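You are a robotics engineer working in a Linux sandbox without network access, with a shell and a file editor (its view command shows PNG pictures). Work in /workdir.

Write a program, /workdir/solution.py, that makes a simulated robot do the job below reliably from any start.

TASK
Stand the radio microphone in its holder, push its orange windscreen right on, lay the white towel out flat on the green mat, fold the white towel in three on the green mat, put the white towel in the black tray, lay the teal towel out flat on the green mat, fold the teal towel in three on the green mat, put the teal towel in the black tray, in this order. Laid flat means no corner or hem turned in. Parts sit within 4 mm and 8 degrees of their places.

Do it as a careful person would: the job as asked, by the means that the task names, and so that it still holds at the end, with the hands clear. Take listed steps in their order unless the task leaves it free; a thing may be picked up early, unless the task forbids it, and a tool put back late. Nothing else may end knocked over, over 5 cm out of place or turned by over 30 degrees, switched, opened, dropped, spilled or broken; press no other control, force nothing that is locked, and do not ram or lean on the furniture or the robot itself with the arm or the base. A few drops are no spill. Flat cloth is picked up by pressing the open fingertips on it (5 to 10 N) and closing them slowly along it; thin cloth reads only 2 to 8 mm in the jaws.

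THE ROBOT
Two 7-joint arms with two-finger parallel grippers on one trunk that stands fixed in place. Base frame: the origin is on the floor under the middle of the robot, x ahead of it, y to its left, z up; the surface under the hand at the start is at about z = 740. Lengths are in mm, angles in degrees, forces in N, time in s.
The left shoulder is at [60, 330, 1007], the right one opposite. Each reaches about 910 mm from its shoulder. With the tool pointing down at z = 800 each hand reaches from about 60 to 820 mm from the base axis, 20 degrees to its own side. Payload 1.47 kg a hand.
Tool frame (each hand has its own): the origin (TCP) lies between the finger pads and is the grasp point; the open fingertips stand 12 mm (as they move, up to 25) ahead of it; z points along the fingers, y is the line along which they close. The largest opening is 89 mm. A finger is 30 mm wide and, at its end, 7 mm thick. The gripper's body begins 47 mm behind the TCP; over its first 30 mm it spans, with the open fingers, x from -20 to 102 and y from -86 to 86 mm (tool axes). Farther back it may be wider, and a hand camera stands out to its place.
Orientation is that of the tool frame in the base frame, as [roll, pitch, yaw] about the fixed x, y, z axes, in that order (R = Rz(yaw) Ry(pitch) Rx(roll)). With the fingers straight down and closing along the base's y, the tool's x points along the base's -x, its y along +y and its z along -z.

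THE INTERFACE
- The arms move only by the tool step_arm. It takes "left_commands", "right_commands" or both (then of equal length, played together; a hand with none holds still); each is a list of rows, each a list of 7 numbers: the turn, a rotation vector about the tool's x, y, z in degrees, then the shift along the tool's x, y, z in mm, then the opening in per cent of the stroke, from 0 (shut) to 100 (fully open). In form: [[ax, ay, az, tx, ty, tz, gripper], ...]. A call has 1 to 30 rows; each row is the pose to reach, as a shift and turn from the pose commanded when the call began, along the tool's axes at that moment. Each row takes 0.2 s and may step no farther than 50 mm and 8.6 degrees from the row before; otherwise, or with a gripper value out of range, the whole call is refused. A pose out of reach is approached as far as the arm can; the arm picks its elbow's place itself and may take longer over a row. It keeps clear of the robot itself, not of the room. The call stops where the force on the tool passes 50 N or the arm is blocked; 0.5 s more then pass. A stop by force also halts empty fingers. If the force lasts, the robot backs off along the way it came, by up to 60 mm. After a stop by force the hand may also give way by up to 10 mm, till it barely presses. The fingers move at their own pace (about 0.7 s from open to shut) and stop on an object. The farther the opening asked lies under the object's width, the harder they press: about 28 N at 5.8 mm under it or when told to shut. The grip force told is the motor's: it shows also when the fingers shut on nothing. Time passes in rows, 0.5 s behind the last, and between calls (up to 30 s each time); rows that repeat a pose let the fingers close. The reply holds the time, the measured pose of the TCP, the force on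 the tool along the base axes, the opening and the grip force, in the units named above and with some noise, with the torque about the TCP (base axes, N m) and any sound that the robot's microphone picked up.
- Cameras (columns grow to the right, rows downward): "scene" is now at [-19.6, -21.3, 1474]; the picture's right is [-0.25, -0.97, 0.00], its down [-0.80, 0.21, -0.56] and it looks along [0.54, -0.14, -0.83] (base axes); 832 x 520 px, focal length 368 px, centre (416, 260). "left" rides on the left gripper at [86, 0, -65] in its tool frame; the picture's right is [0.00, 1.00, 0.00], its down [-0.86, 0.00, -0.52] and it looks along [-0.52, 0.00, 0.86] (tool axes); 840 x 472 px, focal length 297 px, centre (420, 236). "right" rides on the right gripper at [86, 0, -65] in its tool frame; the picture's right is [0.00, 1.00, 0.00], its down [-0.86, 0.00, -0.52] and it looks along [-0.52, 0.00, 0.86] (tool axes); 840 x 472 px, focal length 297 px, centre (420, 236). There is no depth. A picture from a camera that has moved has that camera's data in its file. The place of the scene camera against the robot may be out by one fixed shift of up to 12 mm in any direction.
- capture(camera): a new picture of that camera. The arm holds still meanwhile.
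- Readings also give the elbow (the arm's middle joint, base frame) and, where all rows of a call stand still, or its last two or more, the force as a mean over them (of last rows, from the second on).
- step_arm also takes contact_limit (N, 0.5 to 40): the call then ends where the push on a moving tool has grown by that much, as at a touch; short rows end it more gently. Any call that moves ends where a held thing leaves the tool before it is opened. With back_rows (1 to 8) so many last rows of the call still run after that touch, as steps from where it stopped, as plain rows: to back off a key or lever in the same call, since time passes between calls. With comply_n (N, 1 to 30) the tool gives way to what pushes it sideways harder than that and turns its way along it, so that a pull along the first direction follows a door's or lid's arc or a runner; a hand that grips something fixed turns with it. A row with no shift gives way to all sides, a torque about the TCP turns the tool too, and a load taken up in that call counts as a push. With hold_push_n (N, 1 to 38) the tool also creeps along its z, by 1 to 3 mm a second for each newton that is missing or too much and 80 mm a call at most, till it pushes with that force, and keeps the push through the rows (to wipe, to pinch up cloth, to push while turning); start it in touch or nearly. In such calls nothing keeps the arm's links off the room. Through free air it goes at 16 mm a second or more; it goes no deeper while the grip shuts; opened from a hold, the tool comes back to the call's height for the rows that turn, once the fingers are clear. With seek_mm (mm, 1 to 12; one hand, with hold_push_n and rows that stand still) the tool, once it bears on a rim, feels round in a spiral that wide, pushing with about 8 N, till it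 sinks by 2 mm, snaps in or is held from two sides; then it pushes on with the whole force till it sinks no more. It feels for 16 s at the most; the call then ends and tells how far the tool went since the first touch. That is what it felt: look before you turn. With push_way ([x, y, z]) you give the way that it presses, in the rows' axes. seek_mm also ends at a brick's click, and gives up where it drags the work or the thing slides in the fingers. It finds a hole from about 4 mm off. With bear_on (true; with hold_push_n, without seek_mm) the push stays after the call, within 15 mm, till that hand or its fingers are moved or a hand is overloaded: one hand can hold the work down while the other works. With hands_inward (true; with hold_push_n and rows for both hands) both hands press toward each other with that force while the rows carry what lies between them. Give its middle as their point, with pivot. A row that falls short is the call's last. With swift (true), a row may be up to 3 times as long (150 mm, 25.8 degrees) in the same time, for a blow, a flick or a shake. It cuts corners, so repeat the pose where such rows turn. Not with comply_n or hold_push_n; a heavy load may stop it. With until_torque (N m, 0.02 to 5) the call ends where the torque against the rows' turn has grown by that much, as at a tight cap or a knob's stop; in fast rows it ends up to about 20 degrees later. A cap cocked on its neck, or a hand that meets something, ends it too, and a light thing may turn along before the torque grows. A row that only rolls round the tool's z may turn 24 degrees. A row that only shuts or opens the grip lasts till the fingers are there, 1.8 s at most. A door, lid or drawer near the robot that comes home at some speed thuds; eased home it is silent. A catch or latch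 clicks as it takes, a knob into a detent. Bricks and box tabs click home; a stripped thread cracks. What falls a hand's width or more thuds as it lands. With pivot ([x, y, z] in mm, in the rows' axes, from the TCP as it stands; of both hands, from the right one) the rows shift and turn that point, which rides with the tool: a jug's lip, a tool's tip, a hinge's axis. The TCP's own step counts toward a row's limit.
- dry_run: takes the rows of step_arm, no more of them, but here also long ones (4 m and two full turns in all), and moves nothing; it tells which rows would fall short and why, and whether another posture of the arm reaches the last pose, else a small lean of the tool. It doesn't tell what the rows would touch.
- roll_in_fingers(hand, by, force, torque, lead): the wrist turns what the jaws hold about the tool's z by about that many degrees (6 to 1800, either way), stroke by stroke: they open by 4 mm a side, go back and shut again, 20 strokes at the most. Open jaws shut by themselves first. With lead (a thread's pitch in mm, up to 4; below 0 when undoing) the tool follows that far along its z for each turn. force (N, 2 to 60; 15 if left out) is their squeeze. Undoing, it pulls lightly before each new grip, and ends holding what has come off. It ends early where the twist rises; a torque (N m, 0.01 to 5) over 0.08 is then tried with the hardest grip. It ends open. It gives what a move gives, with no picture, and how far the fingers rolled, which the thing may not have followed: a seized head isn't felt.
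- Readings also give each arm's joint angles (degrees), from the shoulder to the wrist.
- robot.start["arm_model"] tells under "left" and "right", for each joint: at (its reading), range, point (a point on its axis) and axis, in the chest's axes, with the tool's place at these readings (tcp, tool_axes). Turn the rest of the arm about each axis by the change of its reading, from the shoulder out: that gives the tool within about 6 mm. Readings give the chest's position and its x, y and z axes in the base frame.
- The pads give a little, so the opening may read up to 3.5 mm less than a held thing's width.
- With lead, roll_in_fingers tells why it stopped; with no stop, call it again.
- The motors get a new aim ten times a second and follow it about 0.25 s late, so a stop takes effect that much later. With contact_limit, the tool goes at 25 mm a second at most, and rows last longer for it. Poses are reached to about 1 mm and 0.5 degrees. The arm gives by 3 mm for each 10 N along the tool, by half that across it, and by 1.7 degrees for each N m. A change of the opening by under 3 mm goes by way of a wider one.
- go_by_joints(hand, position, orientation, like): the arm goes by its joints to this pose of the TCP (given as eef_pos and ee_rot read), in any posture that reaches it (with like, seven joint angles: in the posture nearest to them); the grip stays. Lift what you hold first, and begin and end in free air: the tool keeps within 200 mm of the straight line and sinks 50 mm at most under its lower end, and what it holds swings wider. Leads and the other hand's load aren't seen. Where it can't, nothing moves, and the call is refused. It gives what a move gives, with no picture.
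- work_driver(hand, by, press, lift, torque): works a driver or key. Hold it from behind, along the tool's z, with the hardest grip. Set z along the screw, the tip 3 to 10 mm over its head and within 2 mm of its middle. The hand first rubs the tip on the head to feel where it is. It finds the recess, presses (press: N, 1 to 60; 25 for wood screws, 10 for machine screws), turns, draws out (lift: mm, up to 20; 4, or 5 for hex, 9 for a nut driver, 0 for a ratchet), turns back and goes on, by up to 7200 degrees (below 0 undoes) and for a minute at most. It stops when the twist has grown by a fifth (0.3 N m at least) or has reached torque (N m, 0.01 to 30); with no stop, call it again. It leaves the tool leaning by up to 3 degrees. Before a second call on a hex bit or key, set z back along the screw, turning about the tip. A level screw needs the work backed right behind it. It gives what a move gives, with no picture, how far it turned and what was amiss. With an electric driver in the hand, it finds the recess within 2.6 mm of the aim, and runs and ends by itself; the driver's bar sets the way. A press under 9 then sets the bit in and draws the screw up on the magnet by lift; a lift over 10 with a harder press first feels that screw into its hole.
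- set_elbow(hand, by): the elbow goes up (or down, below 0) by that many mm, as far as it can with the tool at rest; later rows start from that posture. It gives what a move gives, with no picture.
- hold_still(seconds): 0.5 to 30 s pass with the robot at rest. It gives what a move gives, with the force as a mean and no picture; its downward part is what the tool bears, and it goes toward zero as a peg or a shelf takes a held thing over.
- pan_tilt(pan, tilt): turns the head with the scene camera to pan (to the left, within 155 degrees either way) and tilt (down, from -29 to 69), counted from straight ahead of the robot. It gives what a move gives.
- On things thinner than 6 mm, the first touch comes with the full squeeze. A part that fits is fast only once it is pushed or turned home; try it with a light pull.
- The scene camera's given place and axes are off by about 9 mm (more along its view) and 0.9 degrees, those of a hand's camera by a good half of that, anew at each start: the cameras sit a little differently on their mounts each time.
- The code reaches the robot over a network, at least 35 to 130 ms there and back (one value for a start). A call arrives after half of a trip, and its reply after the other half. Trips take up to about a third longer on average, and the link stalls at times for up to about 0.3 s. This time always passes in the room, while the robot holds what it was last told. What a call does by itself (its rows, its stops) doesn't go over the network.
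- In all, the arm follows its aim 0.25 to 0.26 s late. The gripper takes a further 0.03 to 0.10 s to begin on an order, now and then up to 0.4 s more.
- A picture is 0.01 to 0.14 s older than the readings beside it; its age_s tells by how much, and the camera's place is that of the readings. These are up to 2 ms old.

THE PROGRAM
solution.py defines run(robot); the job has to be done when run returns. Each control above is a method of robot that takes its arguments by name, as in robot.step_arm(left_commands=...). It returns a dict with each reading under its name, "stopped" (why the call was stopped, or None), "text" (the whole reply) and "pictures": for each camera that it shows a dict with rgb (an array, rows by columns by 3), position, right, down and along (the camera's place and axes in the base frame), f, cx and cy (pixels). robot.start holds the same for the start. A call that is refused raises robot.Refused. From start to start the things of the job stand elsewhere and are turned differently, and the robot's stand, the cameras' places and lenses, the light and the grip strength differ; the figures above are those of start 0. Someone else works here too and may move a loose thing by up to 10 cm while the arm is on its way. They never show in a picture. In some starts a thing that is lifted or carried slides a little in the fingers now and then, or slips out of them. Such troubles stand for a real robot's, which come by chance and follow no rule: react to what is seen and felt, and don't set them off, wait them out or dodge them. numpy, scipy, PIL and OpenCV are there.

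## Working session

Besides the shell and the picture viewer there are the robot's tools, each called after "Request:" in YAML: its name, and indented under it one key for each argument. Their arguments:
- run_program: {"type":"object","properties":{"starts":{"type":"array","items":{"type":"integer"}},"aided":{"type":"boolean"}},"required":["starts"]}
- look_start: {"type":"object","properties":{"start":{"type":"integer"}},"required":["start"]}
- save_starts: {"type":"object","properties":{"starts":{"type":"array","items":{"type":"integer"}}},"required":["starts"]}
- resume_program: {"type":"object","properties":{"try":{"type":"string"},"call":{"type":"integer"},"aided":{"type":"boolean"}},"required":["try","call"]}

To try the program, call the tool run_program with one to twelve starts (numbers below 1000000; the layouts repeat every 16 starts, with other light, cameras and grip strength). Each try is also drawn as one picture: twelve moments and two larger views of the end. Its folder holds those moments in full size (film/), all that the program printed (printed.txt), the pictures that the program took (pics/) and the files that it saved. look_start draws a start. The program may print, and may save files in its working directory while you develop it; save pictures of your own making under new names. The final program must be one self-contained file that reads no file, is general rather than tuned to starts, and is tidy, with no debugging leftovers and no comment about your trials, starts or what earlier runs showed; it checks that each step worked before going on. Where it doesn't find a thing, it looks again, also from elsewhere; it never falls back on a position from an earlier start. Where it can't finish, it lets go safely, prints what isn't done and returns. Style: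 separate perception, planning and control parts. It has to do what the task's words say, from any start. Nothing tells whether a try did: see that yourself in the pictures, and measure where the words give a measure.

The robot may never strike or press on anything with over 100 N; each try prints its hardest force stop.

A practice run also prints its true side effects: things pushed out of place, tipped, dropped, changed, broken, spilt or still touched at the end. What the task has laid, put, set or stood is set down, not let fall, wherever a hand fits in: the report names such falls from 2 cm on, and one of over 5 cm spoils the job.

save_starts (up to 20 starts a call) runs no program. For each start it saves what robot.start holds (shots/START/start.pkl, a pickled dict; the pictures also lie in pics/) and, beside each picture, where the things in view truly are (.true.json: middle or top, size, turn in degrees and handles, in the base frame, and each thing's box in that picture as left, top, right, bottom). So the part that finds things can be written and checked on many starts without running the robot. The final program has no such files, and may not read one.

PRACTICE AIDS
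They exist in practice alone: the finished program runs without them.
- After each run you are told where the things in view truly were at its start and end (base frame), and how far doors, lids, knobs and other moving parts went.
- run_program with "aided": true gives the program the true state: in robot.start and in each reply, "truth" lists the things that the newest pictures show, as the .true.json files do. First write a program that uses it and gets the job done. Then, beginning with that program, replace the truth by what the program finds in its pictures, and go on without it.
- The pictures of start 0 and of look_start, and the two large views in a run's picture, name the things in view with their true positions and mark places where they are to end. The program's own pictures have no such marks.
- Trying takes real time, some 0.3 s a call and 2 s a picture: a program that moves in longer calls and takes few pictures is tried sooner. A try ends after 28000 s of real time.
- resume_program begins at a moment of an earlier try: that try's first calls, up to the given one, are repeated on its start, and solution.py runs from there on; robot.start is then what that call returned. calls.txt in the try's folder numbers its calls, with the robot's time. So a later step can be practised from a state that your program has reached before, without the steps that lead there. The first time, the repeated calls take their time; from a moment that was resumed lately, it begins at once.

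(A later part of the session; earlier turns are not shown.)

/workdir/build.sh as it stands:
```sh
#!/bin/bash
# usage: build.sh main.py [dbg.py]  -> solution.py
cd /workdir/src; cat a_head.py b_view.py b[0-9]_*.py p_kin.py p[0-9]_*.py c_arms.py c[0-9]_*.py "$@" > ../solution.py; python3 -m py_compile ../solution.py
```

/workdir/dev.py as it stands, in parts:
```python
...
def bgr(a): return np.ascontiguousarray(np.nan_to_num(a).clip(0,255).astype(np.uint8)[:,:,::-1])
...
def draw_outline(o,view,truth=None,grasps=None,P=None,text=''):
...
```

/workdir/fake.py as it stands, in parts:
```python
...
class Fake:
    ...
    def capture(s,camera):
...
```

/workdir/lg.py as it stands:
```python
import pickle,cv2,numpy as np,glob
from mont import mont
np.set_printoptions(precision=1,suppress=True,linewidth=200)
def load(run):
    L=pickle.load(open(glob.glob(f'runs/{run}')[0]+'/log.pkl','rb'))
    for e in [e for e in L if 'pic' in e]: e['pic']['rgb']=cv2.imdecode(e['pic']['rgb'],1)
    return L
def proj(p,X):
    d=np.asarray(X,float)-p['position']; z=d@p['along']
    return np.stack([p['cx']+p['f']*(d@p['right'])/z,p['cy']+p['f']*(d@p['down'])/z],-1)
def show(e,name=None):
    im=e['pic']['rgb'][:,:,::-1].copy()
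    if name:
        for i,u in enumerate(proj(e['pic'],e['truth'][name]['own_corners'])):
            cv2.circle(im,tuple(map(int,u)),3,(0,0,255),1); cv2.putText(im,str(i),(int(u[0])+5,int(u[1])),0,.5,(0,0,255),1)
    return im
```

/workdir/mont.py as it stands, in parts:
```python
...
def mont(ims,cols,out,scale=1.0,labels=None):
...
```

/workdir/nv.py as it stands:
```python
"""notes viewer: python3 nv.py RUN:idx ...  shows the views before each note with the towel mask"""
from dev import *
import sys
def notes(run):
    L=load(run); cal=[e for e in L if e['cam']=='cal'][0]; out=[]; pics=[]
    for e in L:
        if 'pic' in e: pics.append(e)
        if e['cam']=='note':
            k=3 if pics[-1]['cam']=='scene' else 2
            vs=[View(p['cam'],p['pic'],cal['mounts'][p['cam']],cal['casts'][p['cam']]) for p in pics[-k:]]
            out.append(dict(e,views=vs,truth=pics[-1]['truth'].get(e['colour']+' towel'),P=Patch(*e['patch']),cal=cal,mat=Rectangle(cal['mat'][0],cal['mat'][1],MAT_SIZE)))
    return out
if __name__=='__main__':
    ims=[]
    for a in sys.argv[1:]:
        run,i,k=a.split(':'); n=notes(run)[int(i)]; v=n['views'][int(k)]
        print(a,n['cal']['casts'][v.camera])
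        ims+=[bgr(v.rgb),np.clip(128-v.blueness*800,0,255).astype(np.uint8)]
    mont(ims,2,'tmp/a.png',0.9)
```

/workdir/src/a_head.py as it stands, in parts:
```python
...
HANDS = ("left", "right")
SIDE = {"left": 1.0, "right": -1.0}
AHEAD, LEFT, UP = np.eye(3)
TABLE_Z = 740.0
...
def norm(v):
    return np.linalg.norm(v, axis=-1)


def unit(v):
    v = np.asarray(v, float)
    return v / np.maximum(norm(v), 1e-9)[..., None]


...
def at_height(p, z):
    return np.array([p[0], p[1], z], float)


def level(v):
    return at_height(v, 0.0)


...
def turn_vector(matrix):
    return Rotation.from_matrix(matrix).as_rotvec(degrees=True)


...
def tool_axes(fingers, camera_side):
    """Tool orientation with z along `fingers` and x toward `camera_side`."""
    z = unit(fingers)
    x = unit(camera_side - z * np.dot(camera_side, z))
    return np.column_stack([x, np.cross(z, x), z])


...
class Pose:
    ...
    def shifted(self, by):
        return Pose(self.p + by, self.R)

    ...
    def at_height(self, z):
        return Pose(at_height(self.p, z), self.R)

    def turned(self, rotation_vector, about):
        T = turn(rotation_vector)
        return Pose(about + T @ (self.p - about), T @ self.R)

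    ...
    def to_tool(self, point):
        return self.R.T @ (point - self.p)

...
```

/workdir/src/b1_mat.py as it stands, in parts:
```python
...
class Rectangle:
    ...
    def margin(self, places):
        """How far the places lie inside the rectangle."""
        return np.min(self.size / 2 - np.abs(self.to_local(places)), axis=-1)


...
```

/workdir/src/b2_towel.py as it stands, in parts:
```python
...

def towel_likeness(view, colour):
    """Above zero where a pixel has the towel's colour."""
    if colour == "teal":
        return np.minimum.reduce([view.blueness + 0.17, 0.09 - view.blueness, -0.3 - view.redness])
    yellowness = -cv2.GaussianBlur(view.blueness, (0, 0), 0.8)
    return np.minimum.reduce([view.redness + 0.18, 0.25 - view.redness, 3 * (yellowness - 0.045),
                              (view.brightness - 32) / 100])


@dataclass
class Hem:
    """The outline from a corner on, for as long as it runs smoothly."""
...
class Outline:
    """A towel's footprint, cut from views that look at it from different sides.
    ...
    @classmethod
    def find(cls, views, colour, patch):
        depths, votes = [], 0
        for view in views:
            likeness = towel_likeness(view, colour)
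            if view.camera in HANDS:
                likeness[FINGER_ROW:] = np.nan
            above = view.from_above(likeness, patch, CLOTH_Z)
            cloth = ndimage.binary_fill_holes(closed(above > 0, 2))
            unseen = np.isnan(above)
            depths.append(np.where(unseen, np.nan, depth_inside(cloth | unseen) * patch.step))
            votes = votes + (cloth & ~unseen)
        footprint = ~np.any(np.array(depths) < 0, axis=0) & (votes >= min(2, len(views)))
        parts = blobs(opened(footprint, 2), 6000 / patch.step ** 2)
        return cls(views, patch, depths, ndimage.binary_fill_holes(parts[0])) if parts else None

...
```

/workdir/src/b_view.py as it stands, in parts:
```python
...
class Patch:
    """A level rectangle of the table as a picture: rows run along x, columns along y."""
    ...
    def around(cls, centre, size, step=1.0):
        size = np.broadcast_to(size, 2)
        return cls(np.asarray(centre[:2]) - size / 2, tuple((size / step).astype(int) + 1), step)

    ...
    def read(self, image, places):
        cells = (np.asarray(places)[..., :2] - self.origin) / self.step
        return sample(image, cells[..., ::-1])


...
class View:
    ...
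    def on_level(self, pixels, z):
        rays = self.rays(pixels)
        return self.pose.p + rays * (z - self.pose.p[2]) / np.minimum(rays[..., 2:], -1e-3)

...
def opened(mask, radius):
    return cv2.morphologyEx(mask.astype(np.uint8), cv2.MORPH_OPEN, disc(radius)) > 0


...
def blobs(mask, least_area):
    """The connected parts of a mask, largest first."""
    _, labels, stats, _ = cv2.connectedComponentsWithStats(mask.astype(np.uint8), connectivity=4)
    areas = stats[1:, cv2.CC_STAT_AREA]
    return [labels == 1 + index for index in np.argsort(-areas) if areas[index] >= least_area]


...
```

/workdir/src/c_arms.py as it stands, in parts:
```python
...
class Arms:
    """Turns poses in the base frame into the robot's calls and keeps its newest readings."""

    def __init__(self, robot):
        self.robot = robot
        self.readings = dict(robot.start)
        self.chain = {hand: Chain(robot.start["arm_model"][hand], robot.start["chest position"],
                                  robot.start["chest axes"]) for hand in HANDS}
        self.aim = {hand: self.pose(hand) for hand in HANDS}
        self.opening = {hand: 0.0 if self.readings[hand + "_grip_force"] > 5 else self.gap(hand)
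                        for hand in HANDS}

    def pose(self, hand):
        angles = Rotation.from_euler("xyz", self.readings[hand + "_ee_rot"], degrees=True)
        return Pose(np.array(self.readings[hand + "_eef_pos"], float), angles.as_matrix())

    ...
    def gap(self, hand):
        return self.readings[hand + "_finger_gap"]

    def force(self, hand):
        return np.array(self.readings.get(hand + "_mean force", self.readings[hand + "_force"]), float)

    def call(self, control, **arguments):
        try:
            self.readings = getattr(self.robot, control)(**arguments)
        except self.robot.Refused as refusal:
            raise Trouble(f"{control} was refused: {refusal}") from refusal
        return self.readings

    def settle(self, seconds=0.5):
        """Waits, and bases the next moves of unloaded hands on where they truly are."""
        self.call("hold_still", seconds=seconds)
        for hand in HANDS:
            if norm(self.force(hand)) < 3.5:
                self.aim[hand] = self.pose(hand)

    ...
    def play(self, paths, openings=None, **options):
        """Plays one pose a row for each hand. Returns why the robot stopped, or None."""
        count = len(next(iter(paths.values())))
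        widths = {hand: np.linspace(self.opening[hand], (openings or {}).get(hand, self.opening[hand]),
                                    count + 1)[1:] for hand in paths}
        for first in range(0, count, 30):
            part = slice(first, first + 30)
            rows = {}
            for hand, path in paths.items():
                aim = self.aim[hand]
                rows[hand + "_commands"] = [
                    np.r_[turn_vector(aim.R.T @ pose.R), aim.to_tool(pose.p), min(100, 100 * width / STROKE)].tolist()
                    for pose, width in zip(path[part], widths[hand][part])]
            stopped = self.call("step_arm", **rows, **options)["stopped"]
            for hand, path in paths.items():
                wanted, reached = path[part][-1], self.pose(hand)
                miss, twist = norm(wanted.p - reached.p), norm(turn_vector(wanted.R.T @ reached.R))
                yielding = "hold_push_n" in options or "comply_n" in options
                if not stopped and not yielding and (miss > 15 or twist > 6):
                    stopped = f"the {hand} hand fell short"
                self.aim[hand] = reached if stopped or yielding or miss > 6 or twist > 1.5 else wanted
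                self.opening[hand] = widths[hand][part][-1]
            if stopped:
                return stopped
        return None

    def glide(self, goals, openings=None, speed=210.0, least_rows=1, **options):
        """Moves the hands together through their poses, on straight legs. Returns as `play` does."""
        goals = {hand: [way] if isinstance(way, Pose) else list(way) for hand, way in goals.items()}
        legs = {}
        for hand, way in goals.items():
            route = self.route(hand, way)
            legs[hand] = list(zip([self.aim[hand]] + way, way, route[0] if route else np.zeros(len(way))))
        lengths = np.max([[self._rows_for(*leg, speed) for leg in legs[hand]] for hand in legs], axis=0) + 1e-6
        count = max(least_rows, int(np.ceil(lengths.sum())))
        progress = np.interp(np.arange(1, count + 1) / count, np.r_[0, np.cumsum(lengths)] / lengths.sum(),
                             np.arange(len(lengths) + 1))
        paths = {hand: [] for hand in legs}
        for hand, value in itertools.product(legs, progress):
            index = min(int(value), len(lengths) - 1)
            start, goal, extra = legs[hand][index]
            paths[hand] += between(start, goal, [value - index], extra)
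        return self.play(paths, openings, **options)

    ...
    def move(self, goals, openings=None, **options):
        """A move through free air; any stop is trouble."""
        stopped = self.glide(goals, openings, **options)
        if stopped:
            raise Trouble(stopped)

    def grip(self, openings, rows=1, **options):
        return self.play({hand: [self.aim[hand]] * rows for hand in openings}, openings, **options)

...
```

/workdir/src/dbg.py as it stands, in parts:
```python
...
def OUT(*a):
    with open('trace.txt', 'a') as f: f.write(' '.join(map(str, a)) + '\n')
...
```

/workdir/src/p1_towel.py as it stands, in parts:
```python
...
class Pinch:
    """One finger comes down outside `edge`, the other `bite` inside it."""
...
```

View /workdir/tmp/a.png

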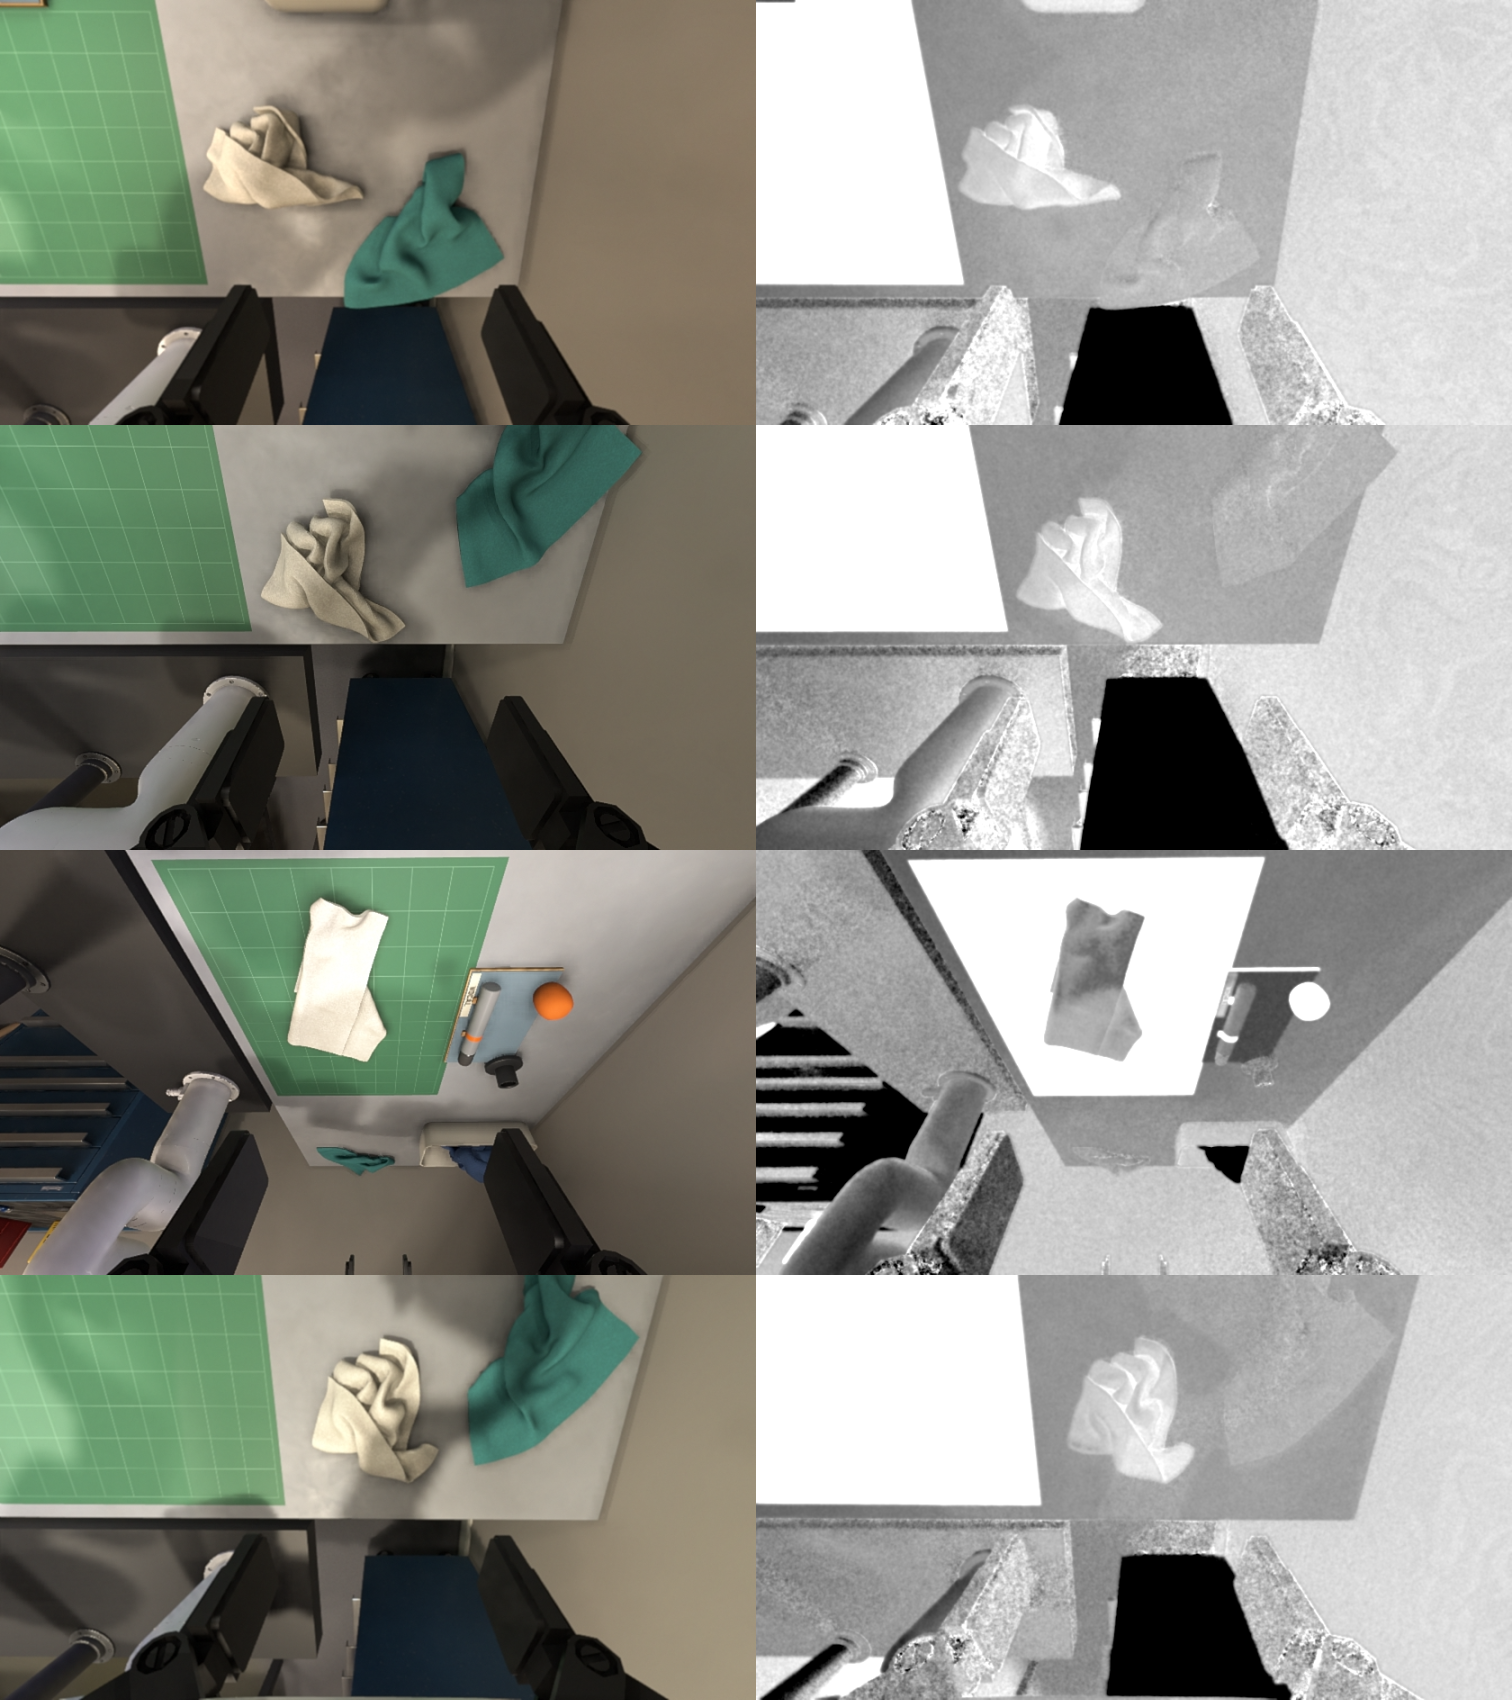

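```bash
cd /workdir && python3 - <<'E'
s=open('src/c_arms.py').read()
old=s[s.index("            stopped = self.call(\"step_arm\""):s.index("            if stopped:\n                return stopped")]
new='''            stopped = self.call("step_arm", **rows, **options)["stopped"]
            halted = bool(stopped)
            for hand, path in paths.items():
                wanted, reached = path[part][-1], self.pose(hand)
                miss, twist = norm(wanted.p - reached.p), norm(turn_vector(wanted.R.T @ reached.R))
                short = f"{hand} hand out of reach" in self.readings["text"] and (miss > 3 or twist > 1)
                if "hold_push_n" in options:
                    self.aim[hand] = reached.shifted(-reached.R @ (self.GIVE * (self.force(hand) @ reached.R)))
                else:
                    self.aim[hand] = reached if halted or short else wanted
                if short and not stopped and (miss > 10 or twist > 5):
                    stopped = f"the {hand} hand fell short"
                self.opening[hand] = widths[hand][part][-1]
'''
s=s.replace(old,new)
s=s.replace('''keeps its newest readings."""
''','''keeps its newest readings."""

    GIVE = np.array([0.15, 0.15, 0.3])       # mm for each newton, along the tool's axes
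''')
old=s[s.index("        count = max(least_rows"):s.index("        paths = {hand: [] for hand in legs}")]
new='''        steps = np.ones(max(least_rows, int(np.ceil(lengths.sum()))))
        if speed > 50:
            steps = np.r_[0.5, steps[1:], 0.5, 0.2]
        progress = np.interp(np.cumsum(steps) / steps.sum(), np.r_[0, np.cumsum(lengths)] / lengths.sum(),
                             np.arange(len(lengths) + 1))
'''
s=s.replace(old,new)
open('src/c_arms.py','w').write(s)
E
cat > src/e5.py <<'E'
def run(robot):
    arms = Arms(robot); arms.settle()
    # (mode, outer, inner, shift, tilt, rows)
    V = [('x', -10, 34, 0, 0, 6), ('x', -10, 34, .3, 0, 6), ('x', 8, 38, 0, 0, 6), ('x', 8, 58, 0, 0, 6), ('x', -5, 25, 0, 6, 6), ('x', -5, 35, 0, 6, 6),
         ('x', 3, 28, 0, 0, 6), ('x', 0, 36, 0, 0, 6), ('d', -5, 42, 0, 0, 6), ('d', 15, 50, 0, 0, 6), ('x', -10, 34, 0, 15, 6), ('x', -10, 24, 0, 0, 6), ('x', 8, 28, 0, 0, 6), ('x', 14, 44, 0, 0, 6)]
    for k in range(0, len(V), 2):
        robot.capture(camera='scene'); c = np.array(robot.seen['white towel']['own_corners']); mid = c.mean(0); OUT(c.tolist())
        end = -1 if k % 4 else 1
        poses, var, ins = {}, {}, {}
        for h, v in zip(HANDS, V[k:k + 2]):
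            a = c[np.argmax((c - mid) @ [end, SIDE[h], 0])]; b = c[np.argmax((c - mid) @ [end, -SIDE[h], 0])]
            u = unit(level(b - a)); n = np.cross(UP, u); n *= np.sign(n @ (mid - a))
            e, n = (a + 20 * u, n) if v[0] == 'x' else (a, unit(u + n))
            side = np.cross(UP, n); side *= np.sign(side[1] * SIDE[h])
            P = Pose(at_height(e + n * (v[1] + v[2]) / 2, 771), tool_axes(-UP, side))
            poses[h] = P.turned(-v[4] * np.cross(UP, n), P.tip).shifted(UP * (v[2] - v[1]) / 2 * np.sin(np.radians(v[4]))); var[h] = v; ins[h] = n
        if k == 0:
            rows = {h + '_commands': [np.r_[turn_vector(arms.aim[h].R.T @ p.R), arms.aim[h].to_tool(p.p), 50].tolist() for p in (poses[h].at_height(850), poses[h], poses[h].shifted(-100 * SIDE[h] * LEFT))] for h in HANDS}
            r = robot.robot.dry_run(**rows); robot.n += 1; OUT('DRY', {a: b for a, b in r.items() if a not in ('pictures', 'truth')})
            r = robot.robot.dry_run(**{a: b[:2] for a, b in rows.items()}); robot.n += 1; OUT('DRY', {a: b for a, b in r.items() if a not in ('pictures', 'truth')})
        W = {h: var[h][2] - var[h][1] for h in HANDS}
        arms.move({h: [poses[h].at_height(850), poses[h].at_height(800)] for h in HANDS}, W)
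        arms.move(poses, speed=80)
        arms.grip(W, rows=2, hold_push_n=7)
        arms.play({h: [arms.aim[h].shifted(f * var[h][3] * W[h] * ins[h]) for f in np.arange(1, 7) / 6] for h in HANDS}, {h: 0 for h in HANDS}, hold_push_n=7)
        low = dict(arms.aim)
        arms.move({h: low[h].shifted(40 * UP + 10 * ins[h]) for h in HANDS})
        OUT('RES', [(var[h], arms.gap(h)) for h in HANDS])
        for h in HANDS: robot.capture(camera=h)
        arms.move({h: low[h].shifted(8 * UP - 12 * ins[h]) for h in HANDS})
        arms.grip({h: 40 for h in HANDS}, rows=2)
        arms.move({h: low[h].shifted(80 * UP) for h in HANDS})
E
./build.sh e5.py dbg.py; sed -n 58,66p runs/005_start6/calls.txt | cut -c1-150
```

```text
58 79.0 s hold_still
59 79.0 s capture
60 79.1 s capture
61 79.2 s capture
62 82.4 s step_arm
63 83.8 s step_arm
64 85.5 s step_arm
65 86.4 s step_arm
```

Request:
resume_program:
  try: "005_start6"
  call: 61
  aided: true

```text
start 6: the program ran to its end; ended at 199 s after 75 calls; force stops 0; side effects: white towel is still touched; picture: runs/006_start6/film.png
truly, at the start (base frame, mm): microphone holder middle [754.0, -240.0, 775.0], turned -63.0 degrees; radio microphone middle [663.0, -122.0, 764.0], turned 177.0 degrees; foam windscreen middle [738.0, -16.0, 777.0], turned -113.0 degrees; white towel middle [307.0, -516.0, 762.0], its own corners [[413.0, -522.0, 764.0], [316.0, -483.0, 742.0], [370.0, -459.0, 758.0], [222.0, -644.0, 743.0]], 28% lying open; green mat top [425.0, -120.0, 740.0], turned 90.0 degrees; stage tray top [355.0, 379.0, 744.0], turned -88.0 degrees; teal towel middle [458.0, -805.0, 755.0], its own corners [[551.0, -833.0, 743.0], [471.0, -783.0, 743.0], [287.0, -739.0, 743.0],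 [471.0, -947.0, 753.0]], 46% lying open; black tray middle [355.0, 379.0, 752.0], turned -88.0 degrees
truly, at the end (base frame, mm): microphone holder middle [754.0, -240.0, 775.0], turned -63.0 degrees; radio microphone middle [663.0, -122.0, 764.0], turned 177.0 degrees; foam windscreen middle [738.0, -16.0, 777.0], turned -113.0 degrees; white towel middle [431.0, -57.0, 745.0], its own corners [[274.0, -189.0, 744.0], [301.0, 107.0, 743.0], [594.0, 71.0, 743.0], [536.0, -209.0, 751.0]], 98% lying open; green mat top [425.0, -120.0, 740.0], turned 90.0 degrees; stage tray top [355.0, 379.0, 744.0], turned -88.0 degrees; teal towel middle [458.0, -805.0, 755.0], its own corners [[551.0, -833.0, 743.0], [471.0, -783.0, 743.0], [287.0, -739.0, 743.0], [471.0, -947.0, 753.0]], 46% lying open; vocal board middle [702.0, -124.0, 747.0], turned -93.0 degrees; red t-shirt middle [788.0, 368.0, 790.0], its own corners (two of the hem, then the upper outer ends) [[911.0, 371.0, 746.0], [774.0, 358.0, 745.0], [902.0, 427.0, 745.0], [857.0, 311.0, 745.0]], the middle of its top edge [652.0, 401.0, 748.0], 11% lying open; black tray middle [355.0, 379.0, 752.0], turned -88.0 degrees; laundry tub middle [785.0, 373.0, 780.0], turned -90.0 degrees
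```

```bash
cd /workdir; d=$(ls -d runs/006*); grep -v '^#' $d/trace.txt | cut -c1-700; grep hold_push $d/trace.txt | sed -E 's/ q[-0-9,]+//g' | cut -c1-200
```

```text
[[267.0, -204.0, 745.0], [279.0, 94.0, 743.0], [574.0, 81.0, 743.0], [561.0, -212.0, 746.0]]
DRY {'stopped': None, 'text': 'left hand would fall short: row 3 (row 3: the arm would meet the other arm; short by 18.0 mm and 0.0 degrees; another posture of the arm reaches the last pose)\nright hand would fall short: row 3 (row 3: the arm would meet the other arm; short by 12.0 mm and 0.0 degrees; another posture of the arm reaches the last pose)', 'left hand would fall short': 'row 3 (row 3: the arm would meet the other arm; short by 18.0 mm and 0.0 degrees; another posture of the arm reaches the last pose)', 'right hand would fall short': 'row 3 (row 3: the arm would meet the other arm; short by 12.0 mm and 0.0 degrees; another posture of the arm reaches the last pose)'}
DRY {'stopped': None, 'text': 'every row is in reach', 'every row is in reach': ''}
RES [(('x', -10, 34, 0, 0, 6), 4.5), (('x', -10, 34, 0.3, 0, 6), 6.3)]
[[279.0, -194.0, 745.0], [306.0, 102.0, 743.0], [597.0, 76.0, 744.0], [572.0, -213.0, 747.0]]
RES [(('x', 8, 38, 0, 0, 6), 6.7), (('x', 8, 58, 0, 0, 6), 4.9)]
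[[260.0, -187.0, 744.0], [288.0, 102.0, 749.0], [578.0, 80.0, 744.0], [549.0, -215.0, 747.0]]
RES [(('x', -5, 25, 0, 6, 6), 4.7), (('x', -5, 35, 0, 6, 6), 3.9)]
[[280.0, -192.0, 744.0], [310.0, 105.0, 748.0], [601.0, 77.0, 744.0], [574.0, -214.0, 746.0]]
RES [(('x', 3, 28, 0, 0, 6), 4.0), (('x', 0, 36, 0, 0, 6), 5.6)]
[[260.0, -186.0, 743.0], [288.0, 106.0, 743.0], [582.0, 82.0, 745.0], [553.0, -213.0, 746.0]]
RES [(('d', -5, 42, 0, 0, 6), 6.3), (('d', 15, 50, 0, 0, 6), 6.5)]
[[277.0, -188.0, 743.0], [315.0, 106.0, 743.0], [598.0, 73.0, 743.0], [569.0, -215.0, 744.0]]
RES [(('x', -10, 34, 0, 15, 6), 5.1), (('x', -10, 24, 0, 0, 6), 2.6)]
[[263.0, -182.0, 743.0], [296.0, 108.0, 743.0], [586.0, 76.0, 743.0], [550.0, -216.0, 745.0]]
EXC Traceback (most recent call last):
  File "solution.py", line 1233, in run
    try: _run(SPY)
         ~~~~^^^^^
  File "solution.py", line 1184, in run
    arms.move({h: low[h].shifted(40 * UP + 10 * ins[h]) for h in HANDS})
    ~~~~~~~~~^^^^^^^^^^^^^^^^^^^^^^^^^^^^^^^^^^^^^^^^^^^^^^^^^^^^^^^^^^^
  File "solution.py", line 810, in move
    raise Trouble(stopped)
<run_path>.Trouble: stopped in row 3 (left hand): the held thing left the tool; the commanded pose is now the measured one

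#7 step2 t=86/14 {'hold_push_n': 7} L [559.1, 56.2, 767.9] f[0.1, -0.1, 0.6] gap 44.1/0 R [550.6, -187.8, 768.0] f[0.2, -0.2, 0.4] gap 43.5/0 
#8 step6 t=88/22 {'hold_push_n': 7} L [559.7, 55.6, 767.9] f[-2.0, 0.8, 6.8] gap 6.4/7 R [539.3, -187.2, 768.1] f[1.8, 0.2, 6.1] gap 6.3/8 
#18 step2 t=98/59 {'hold_push_n': 7} L [327.3, 79.5, 768.3] f[-0.8, 0.6, 4.4] gap 29.9/0 R [311.0, -176.9, 766.6] f[-0.7, -0.6, 3.2] gap 49.6/1 
#19 step6 t=106/99 {'hold_push_n': 7} L [327.8, 78.9, 768.7] f[-0.1, 0.0, 7.1] gap 8.4/21 R [311.2, -175.8, 768.4] f[-0.4, 0.3, 6.9] gap 8.0/4 
#29 step2 t=116/131 {'hold_push_n': 7} L [567.8, 63.2, 767.1] f[-0.1, 0.0, 2.2] gap 29.5/0 R [537.8, -195.5, 766.9] f[0.1, -0.4, 0.6] gap 39.6/0 
#30 step6 t=125/171 {'hold_push_n': 7} L [567.8, 62.1, 767.4] f[-1.3, -0.5, 7.4] gap 4.7/28 R [537.6, -194.3, 767.0] f[-0.6, 0.1, 7.2] gap 6.5/7 
#40 step2 t=136/208 {'hold_push_n': 7} L [323.9, 84.2, 768.3] f[-0.8, 0.5, 4.7] gap 25.3/0 R [299.7, -173.8, 767.7] f[-0.4, -0.8, 3.6] gap 36.5/1 
#41 step6 t=143/244 {'hold_push_n': 7} L [325.1, 83.2, 768.6] f[0.2, -1.3, 7.0] gap 4.0/27 R [301.3, -172.8, 767.9] f[-0.2, 1.2, 6.9] gap 7.2/9 
#51 step2 t=153/278 {'hold_push_n': 7} L [566.0, 71.8, 766.7] f[-0.7, 1.0, 3.5] gap 47.1/1 R [530.5, -189.1, 767.9] f[-0.8, 0.0, 3.9] gap 35.5/0 
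#52 step6 t=161/318 {'hold_push_n': 7} L [564.8, 65.5, 768.3] f[-2.0, -5.6, 7.0] gap 6.9/7 R [531.5, -184.9, 768.3] f[-0.4, 5.0, 7.0] gap 7.6/9 
#62 step2 t=173/355 {'hold_push_n': 7} L [319.3, 91.1, 769.6] f[-1.0, 1.1, 3.3] gap 43.9/2 R [286.5, -169.5, 767.7] f[-0.3, -0.5, 3.4] gap 34.2/1 
#63 step6 t=181/386 {'hold_push_n': 7} L [320.5, 88.9, 767.5] f[-0.5, -1.2, 6.0] gap 5.2/4 R [288.1, -168.8, 768.3] f[0.9, 0.3, 6.9] gap 4.6/4 
#73 step2 t=192/416 {'hold_push_n': 7} L [564.5, 58.3, 768.6] f[-1.3, 0.9, 5.1] gap 20.2/0 R [522.1, -193.4, 768.5] f[-1.0, -0.8, 5.9] gap 29.6/1 
#74 step6 t=198/445 {'hold_push_n': 7} L [565.4, 57.9, 767.8] f[0.0, -0.0, 7.0] gap 0.1/23 R [523.0, -193.1, 768.6] f[-0.1, 0.1, 6.9] gap 4.2/8 
```

```bash
cd /workdir && python3 - <<'E'
from dev import *
L=[e for e in load('006_start6') if e['cam'] in HANDS]
V=['x-10,34','x-10,34 s','x8,38','x8,58','x-5,25 t6','x-5,35 t6','x3,28','x0,36','d-5,42','d15,50','x-10,34 t15','x-10,24']
mont([bgr(e['pic']['rgb'])[190:400,290:550] for e in L],4,'tmp/a.png',1.5,V)
E
```

```text
(no output)
```

View /workdir/tmp/a.png

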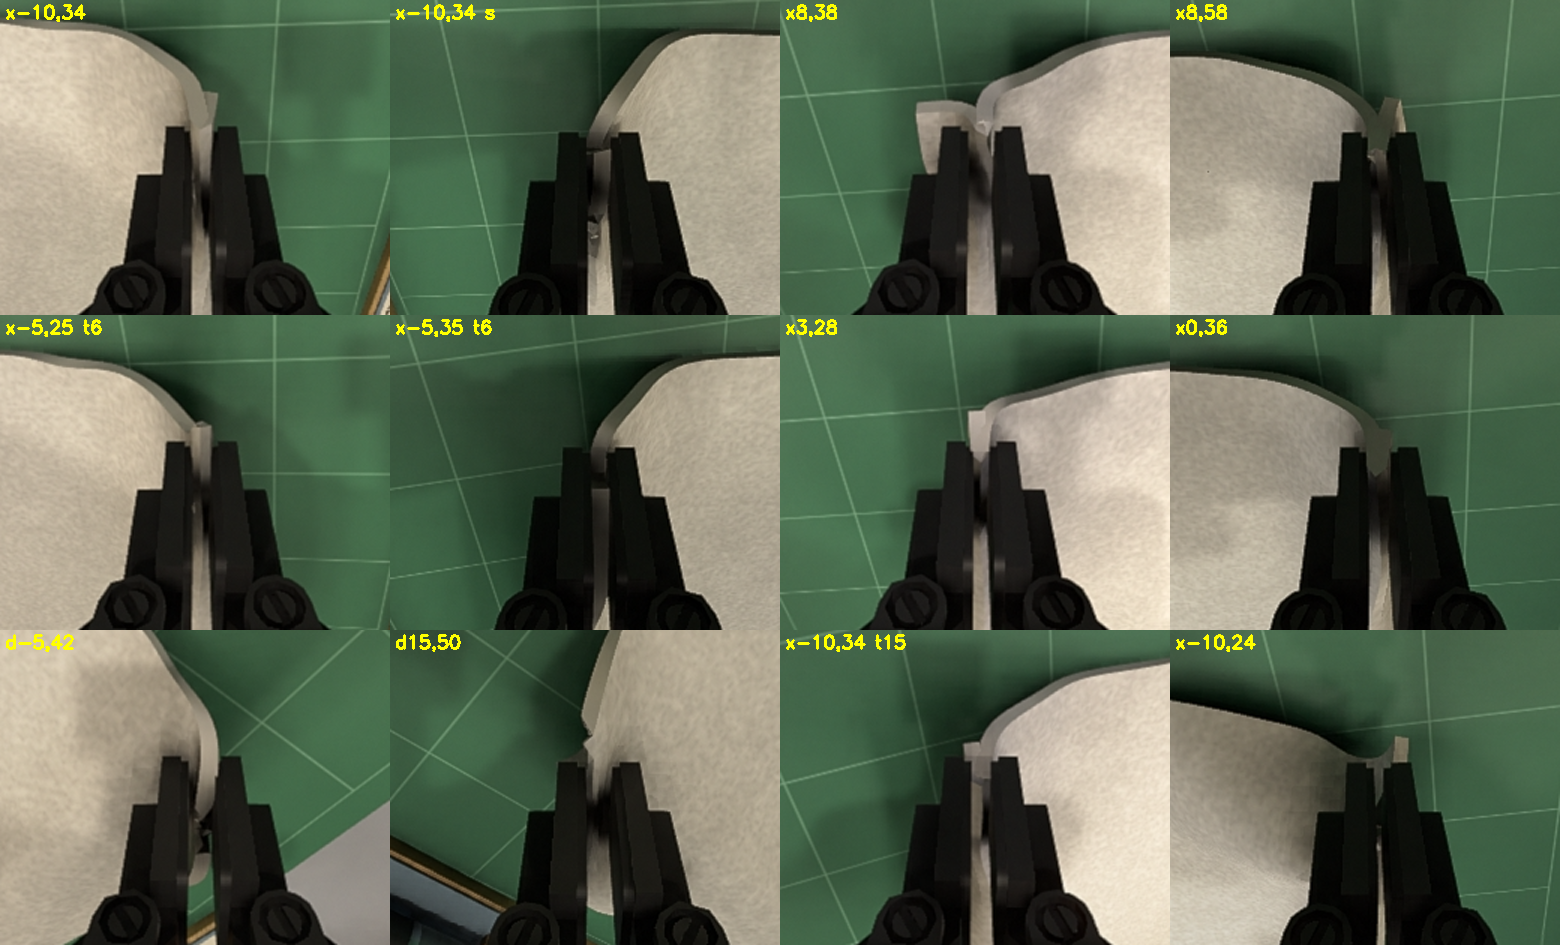

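```bash
cd /workdir && python3 - <<'E'
s=open('src/b2_towel.py').read()
old=s[s.index("def towel_likeness"):s.index("@dataclass\nclass Hem")]
new='''def towel_likeness(view, colour, mat):
    """Above zero where a pixel has the towel's colour."""
    if colour == "teal":
        return np.minimum.reduce([view.blueness + 0.17, 0.09 - view.blueness, -0.3 - view.redness])
    pixels = np.moveaxis(np.indices(view.brightness.shape)[::-1], 0, -1)
    before_mat = mat.margin(view.on_level(pixels, TABLE_Z)) > 4
    yellowness = -cv2.GaussianBlur(view.blueness, (0, 0), 0.8)
    unlike_table = yellowness - np.interp(view.brightness, [170, 215, 240], [0.055, 0.035, -0.03])
    return np.minimum.reduce([view.redness + 0.18, 0.25 - view.redness, (view.brightness - 32) / 100,
                              np.where(before_mat, 1.0, 3 * unlike_table)])


'''
s=s.replace(old,new)
s=s.replace("def find(cls, views, colour, patch):","def find(cls, views, colour, mat, patch):").replace("towel_likeness(view, colour)\n","towel_likeness(view, colour, mat)\n")
s=s.replace("""        parts = blobs(opened(footprint, 2), 6000 / patch.step ** 2)
""","""        parts = [part for part in blobs(opened(footprint, 2), 6000 / patch.step ** 2)
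                 if part[:, 0].sum() * patch.step < 200]       # not the cream wall on the right
""")
open('src/b2_towel.py','w').write(s)
E
cat > ov.py <<'E'
"""outline viewer: python3 ov.py RUN[:i,j,k] ..."""
from nv import *
ims=[]
for a in sys.argv[1:]:
    run,*sel=a.split(':'); N=notes(run)
    for i in (eval('['+sel[0]+']') if sel else range(len(N))):
        n=N[i]; o=Outline.find(n['views'],n['colour'],n['mat'],n['P'])
        P=Patch.around(o.centre if o else n['mat'].centre,np.array([380,460]))
        ims.append(draw_outline(o,n['views'][1],n['truth']['own_corners'] if n['truth'] else None,[Pinch(*p) for p in n['pinches']],P,'%s:%d %s %.2f'%(run[9:],i,n['kind'],n['promise'])))
mont(ims,5 if len(ims)>12 else 4,'tmp/a.png',0.7 if len(ims)>12 else 0.85)
E
python3 ov.py 005_start0:0,1,3,4 005_start1:0 005_start3:0,1,6 005_start4:0,1 005_start5:1 005_start6:1 005_start7:0,1
```

```text
(no output)
```

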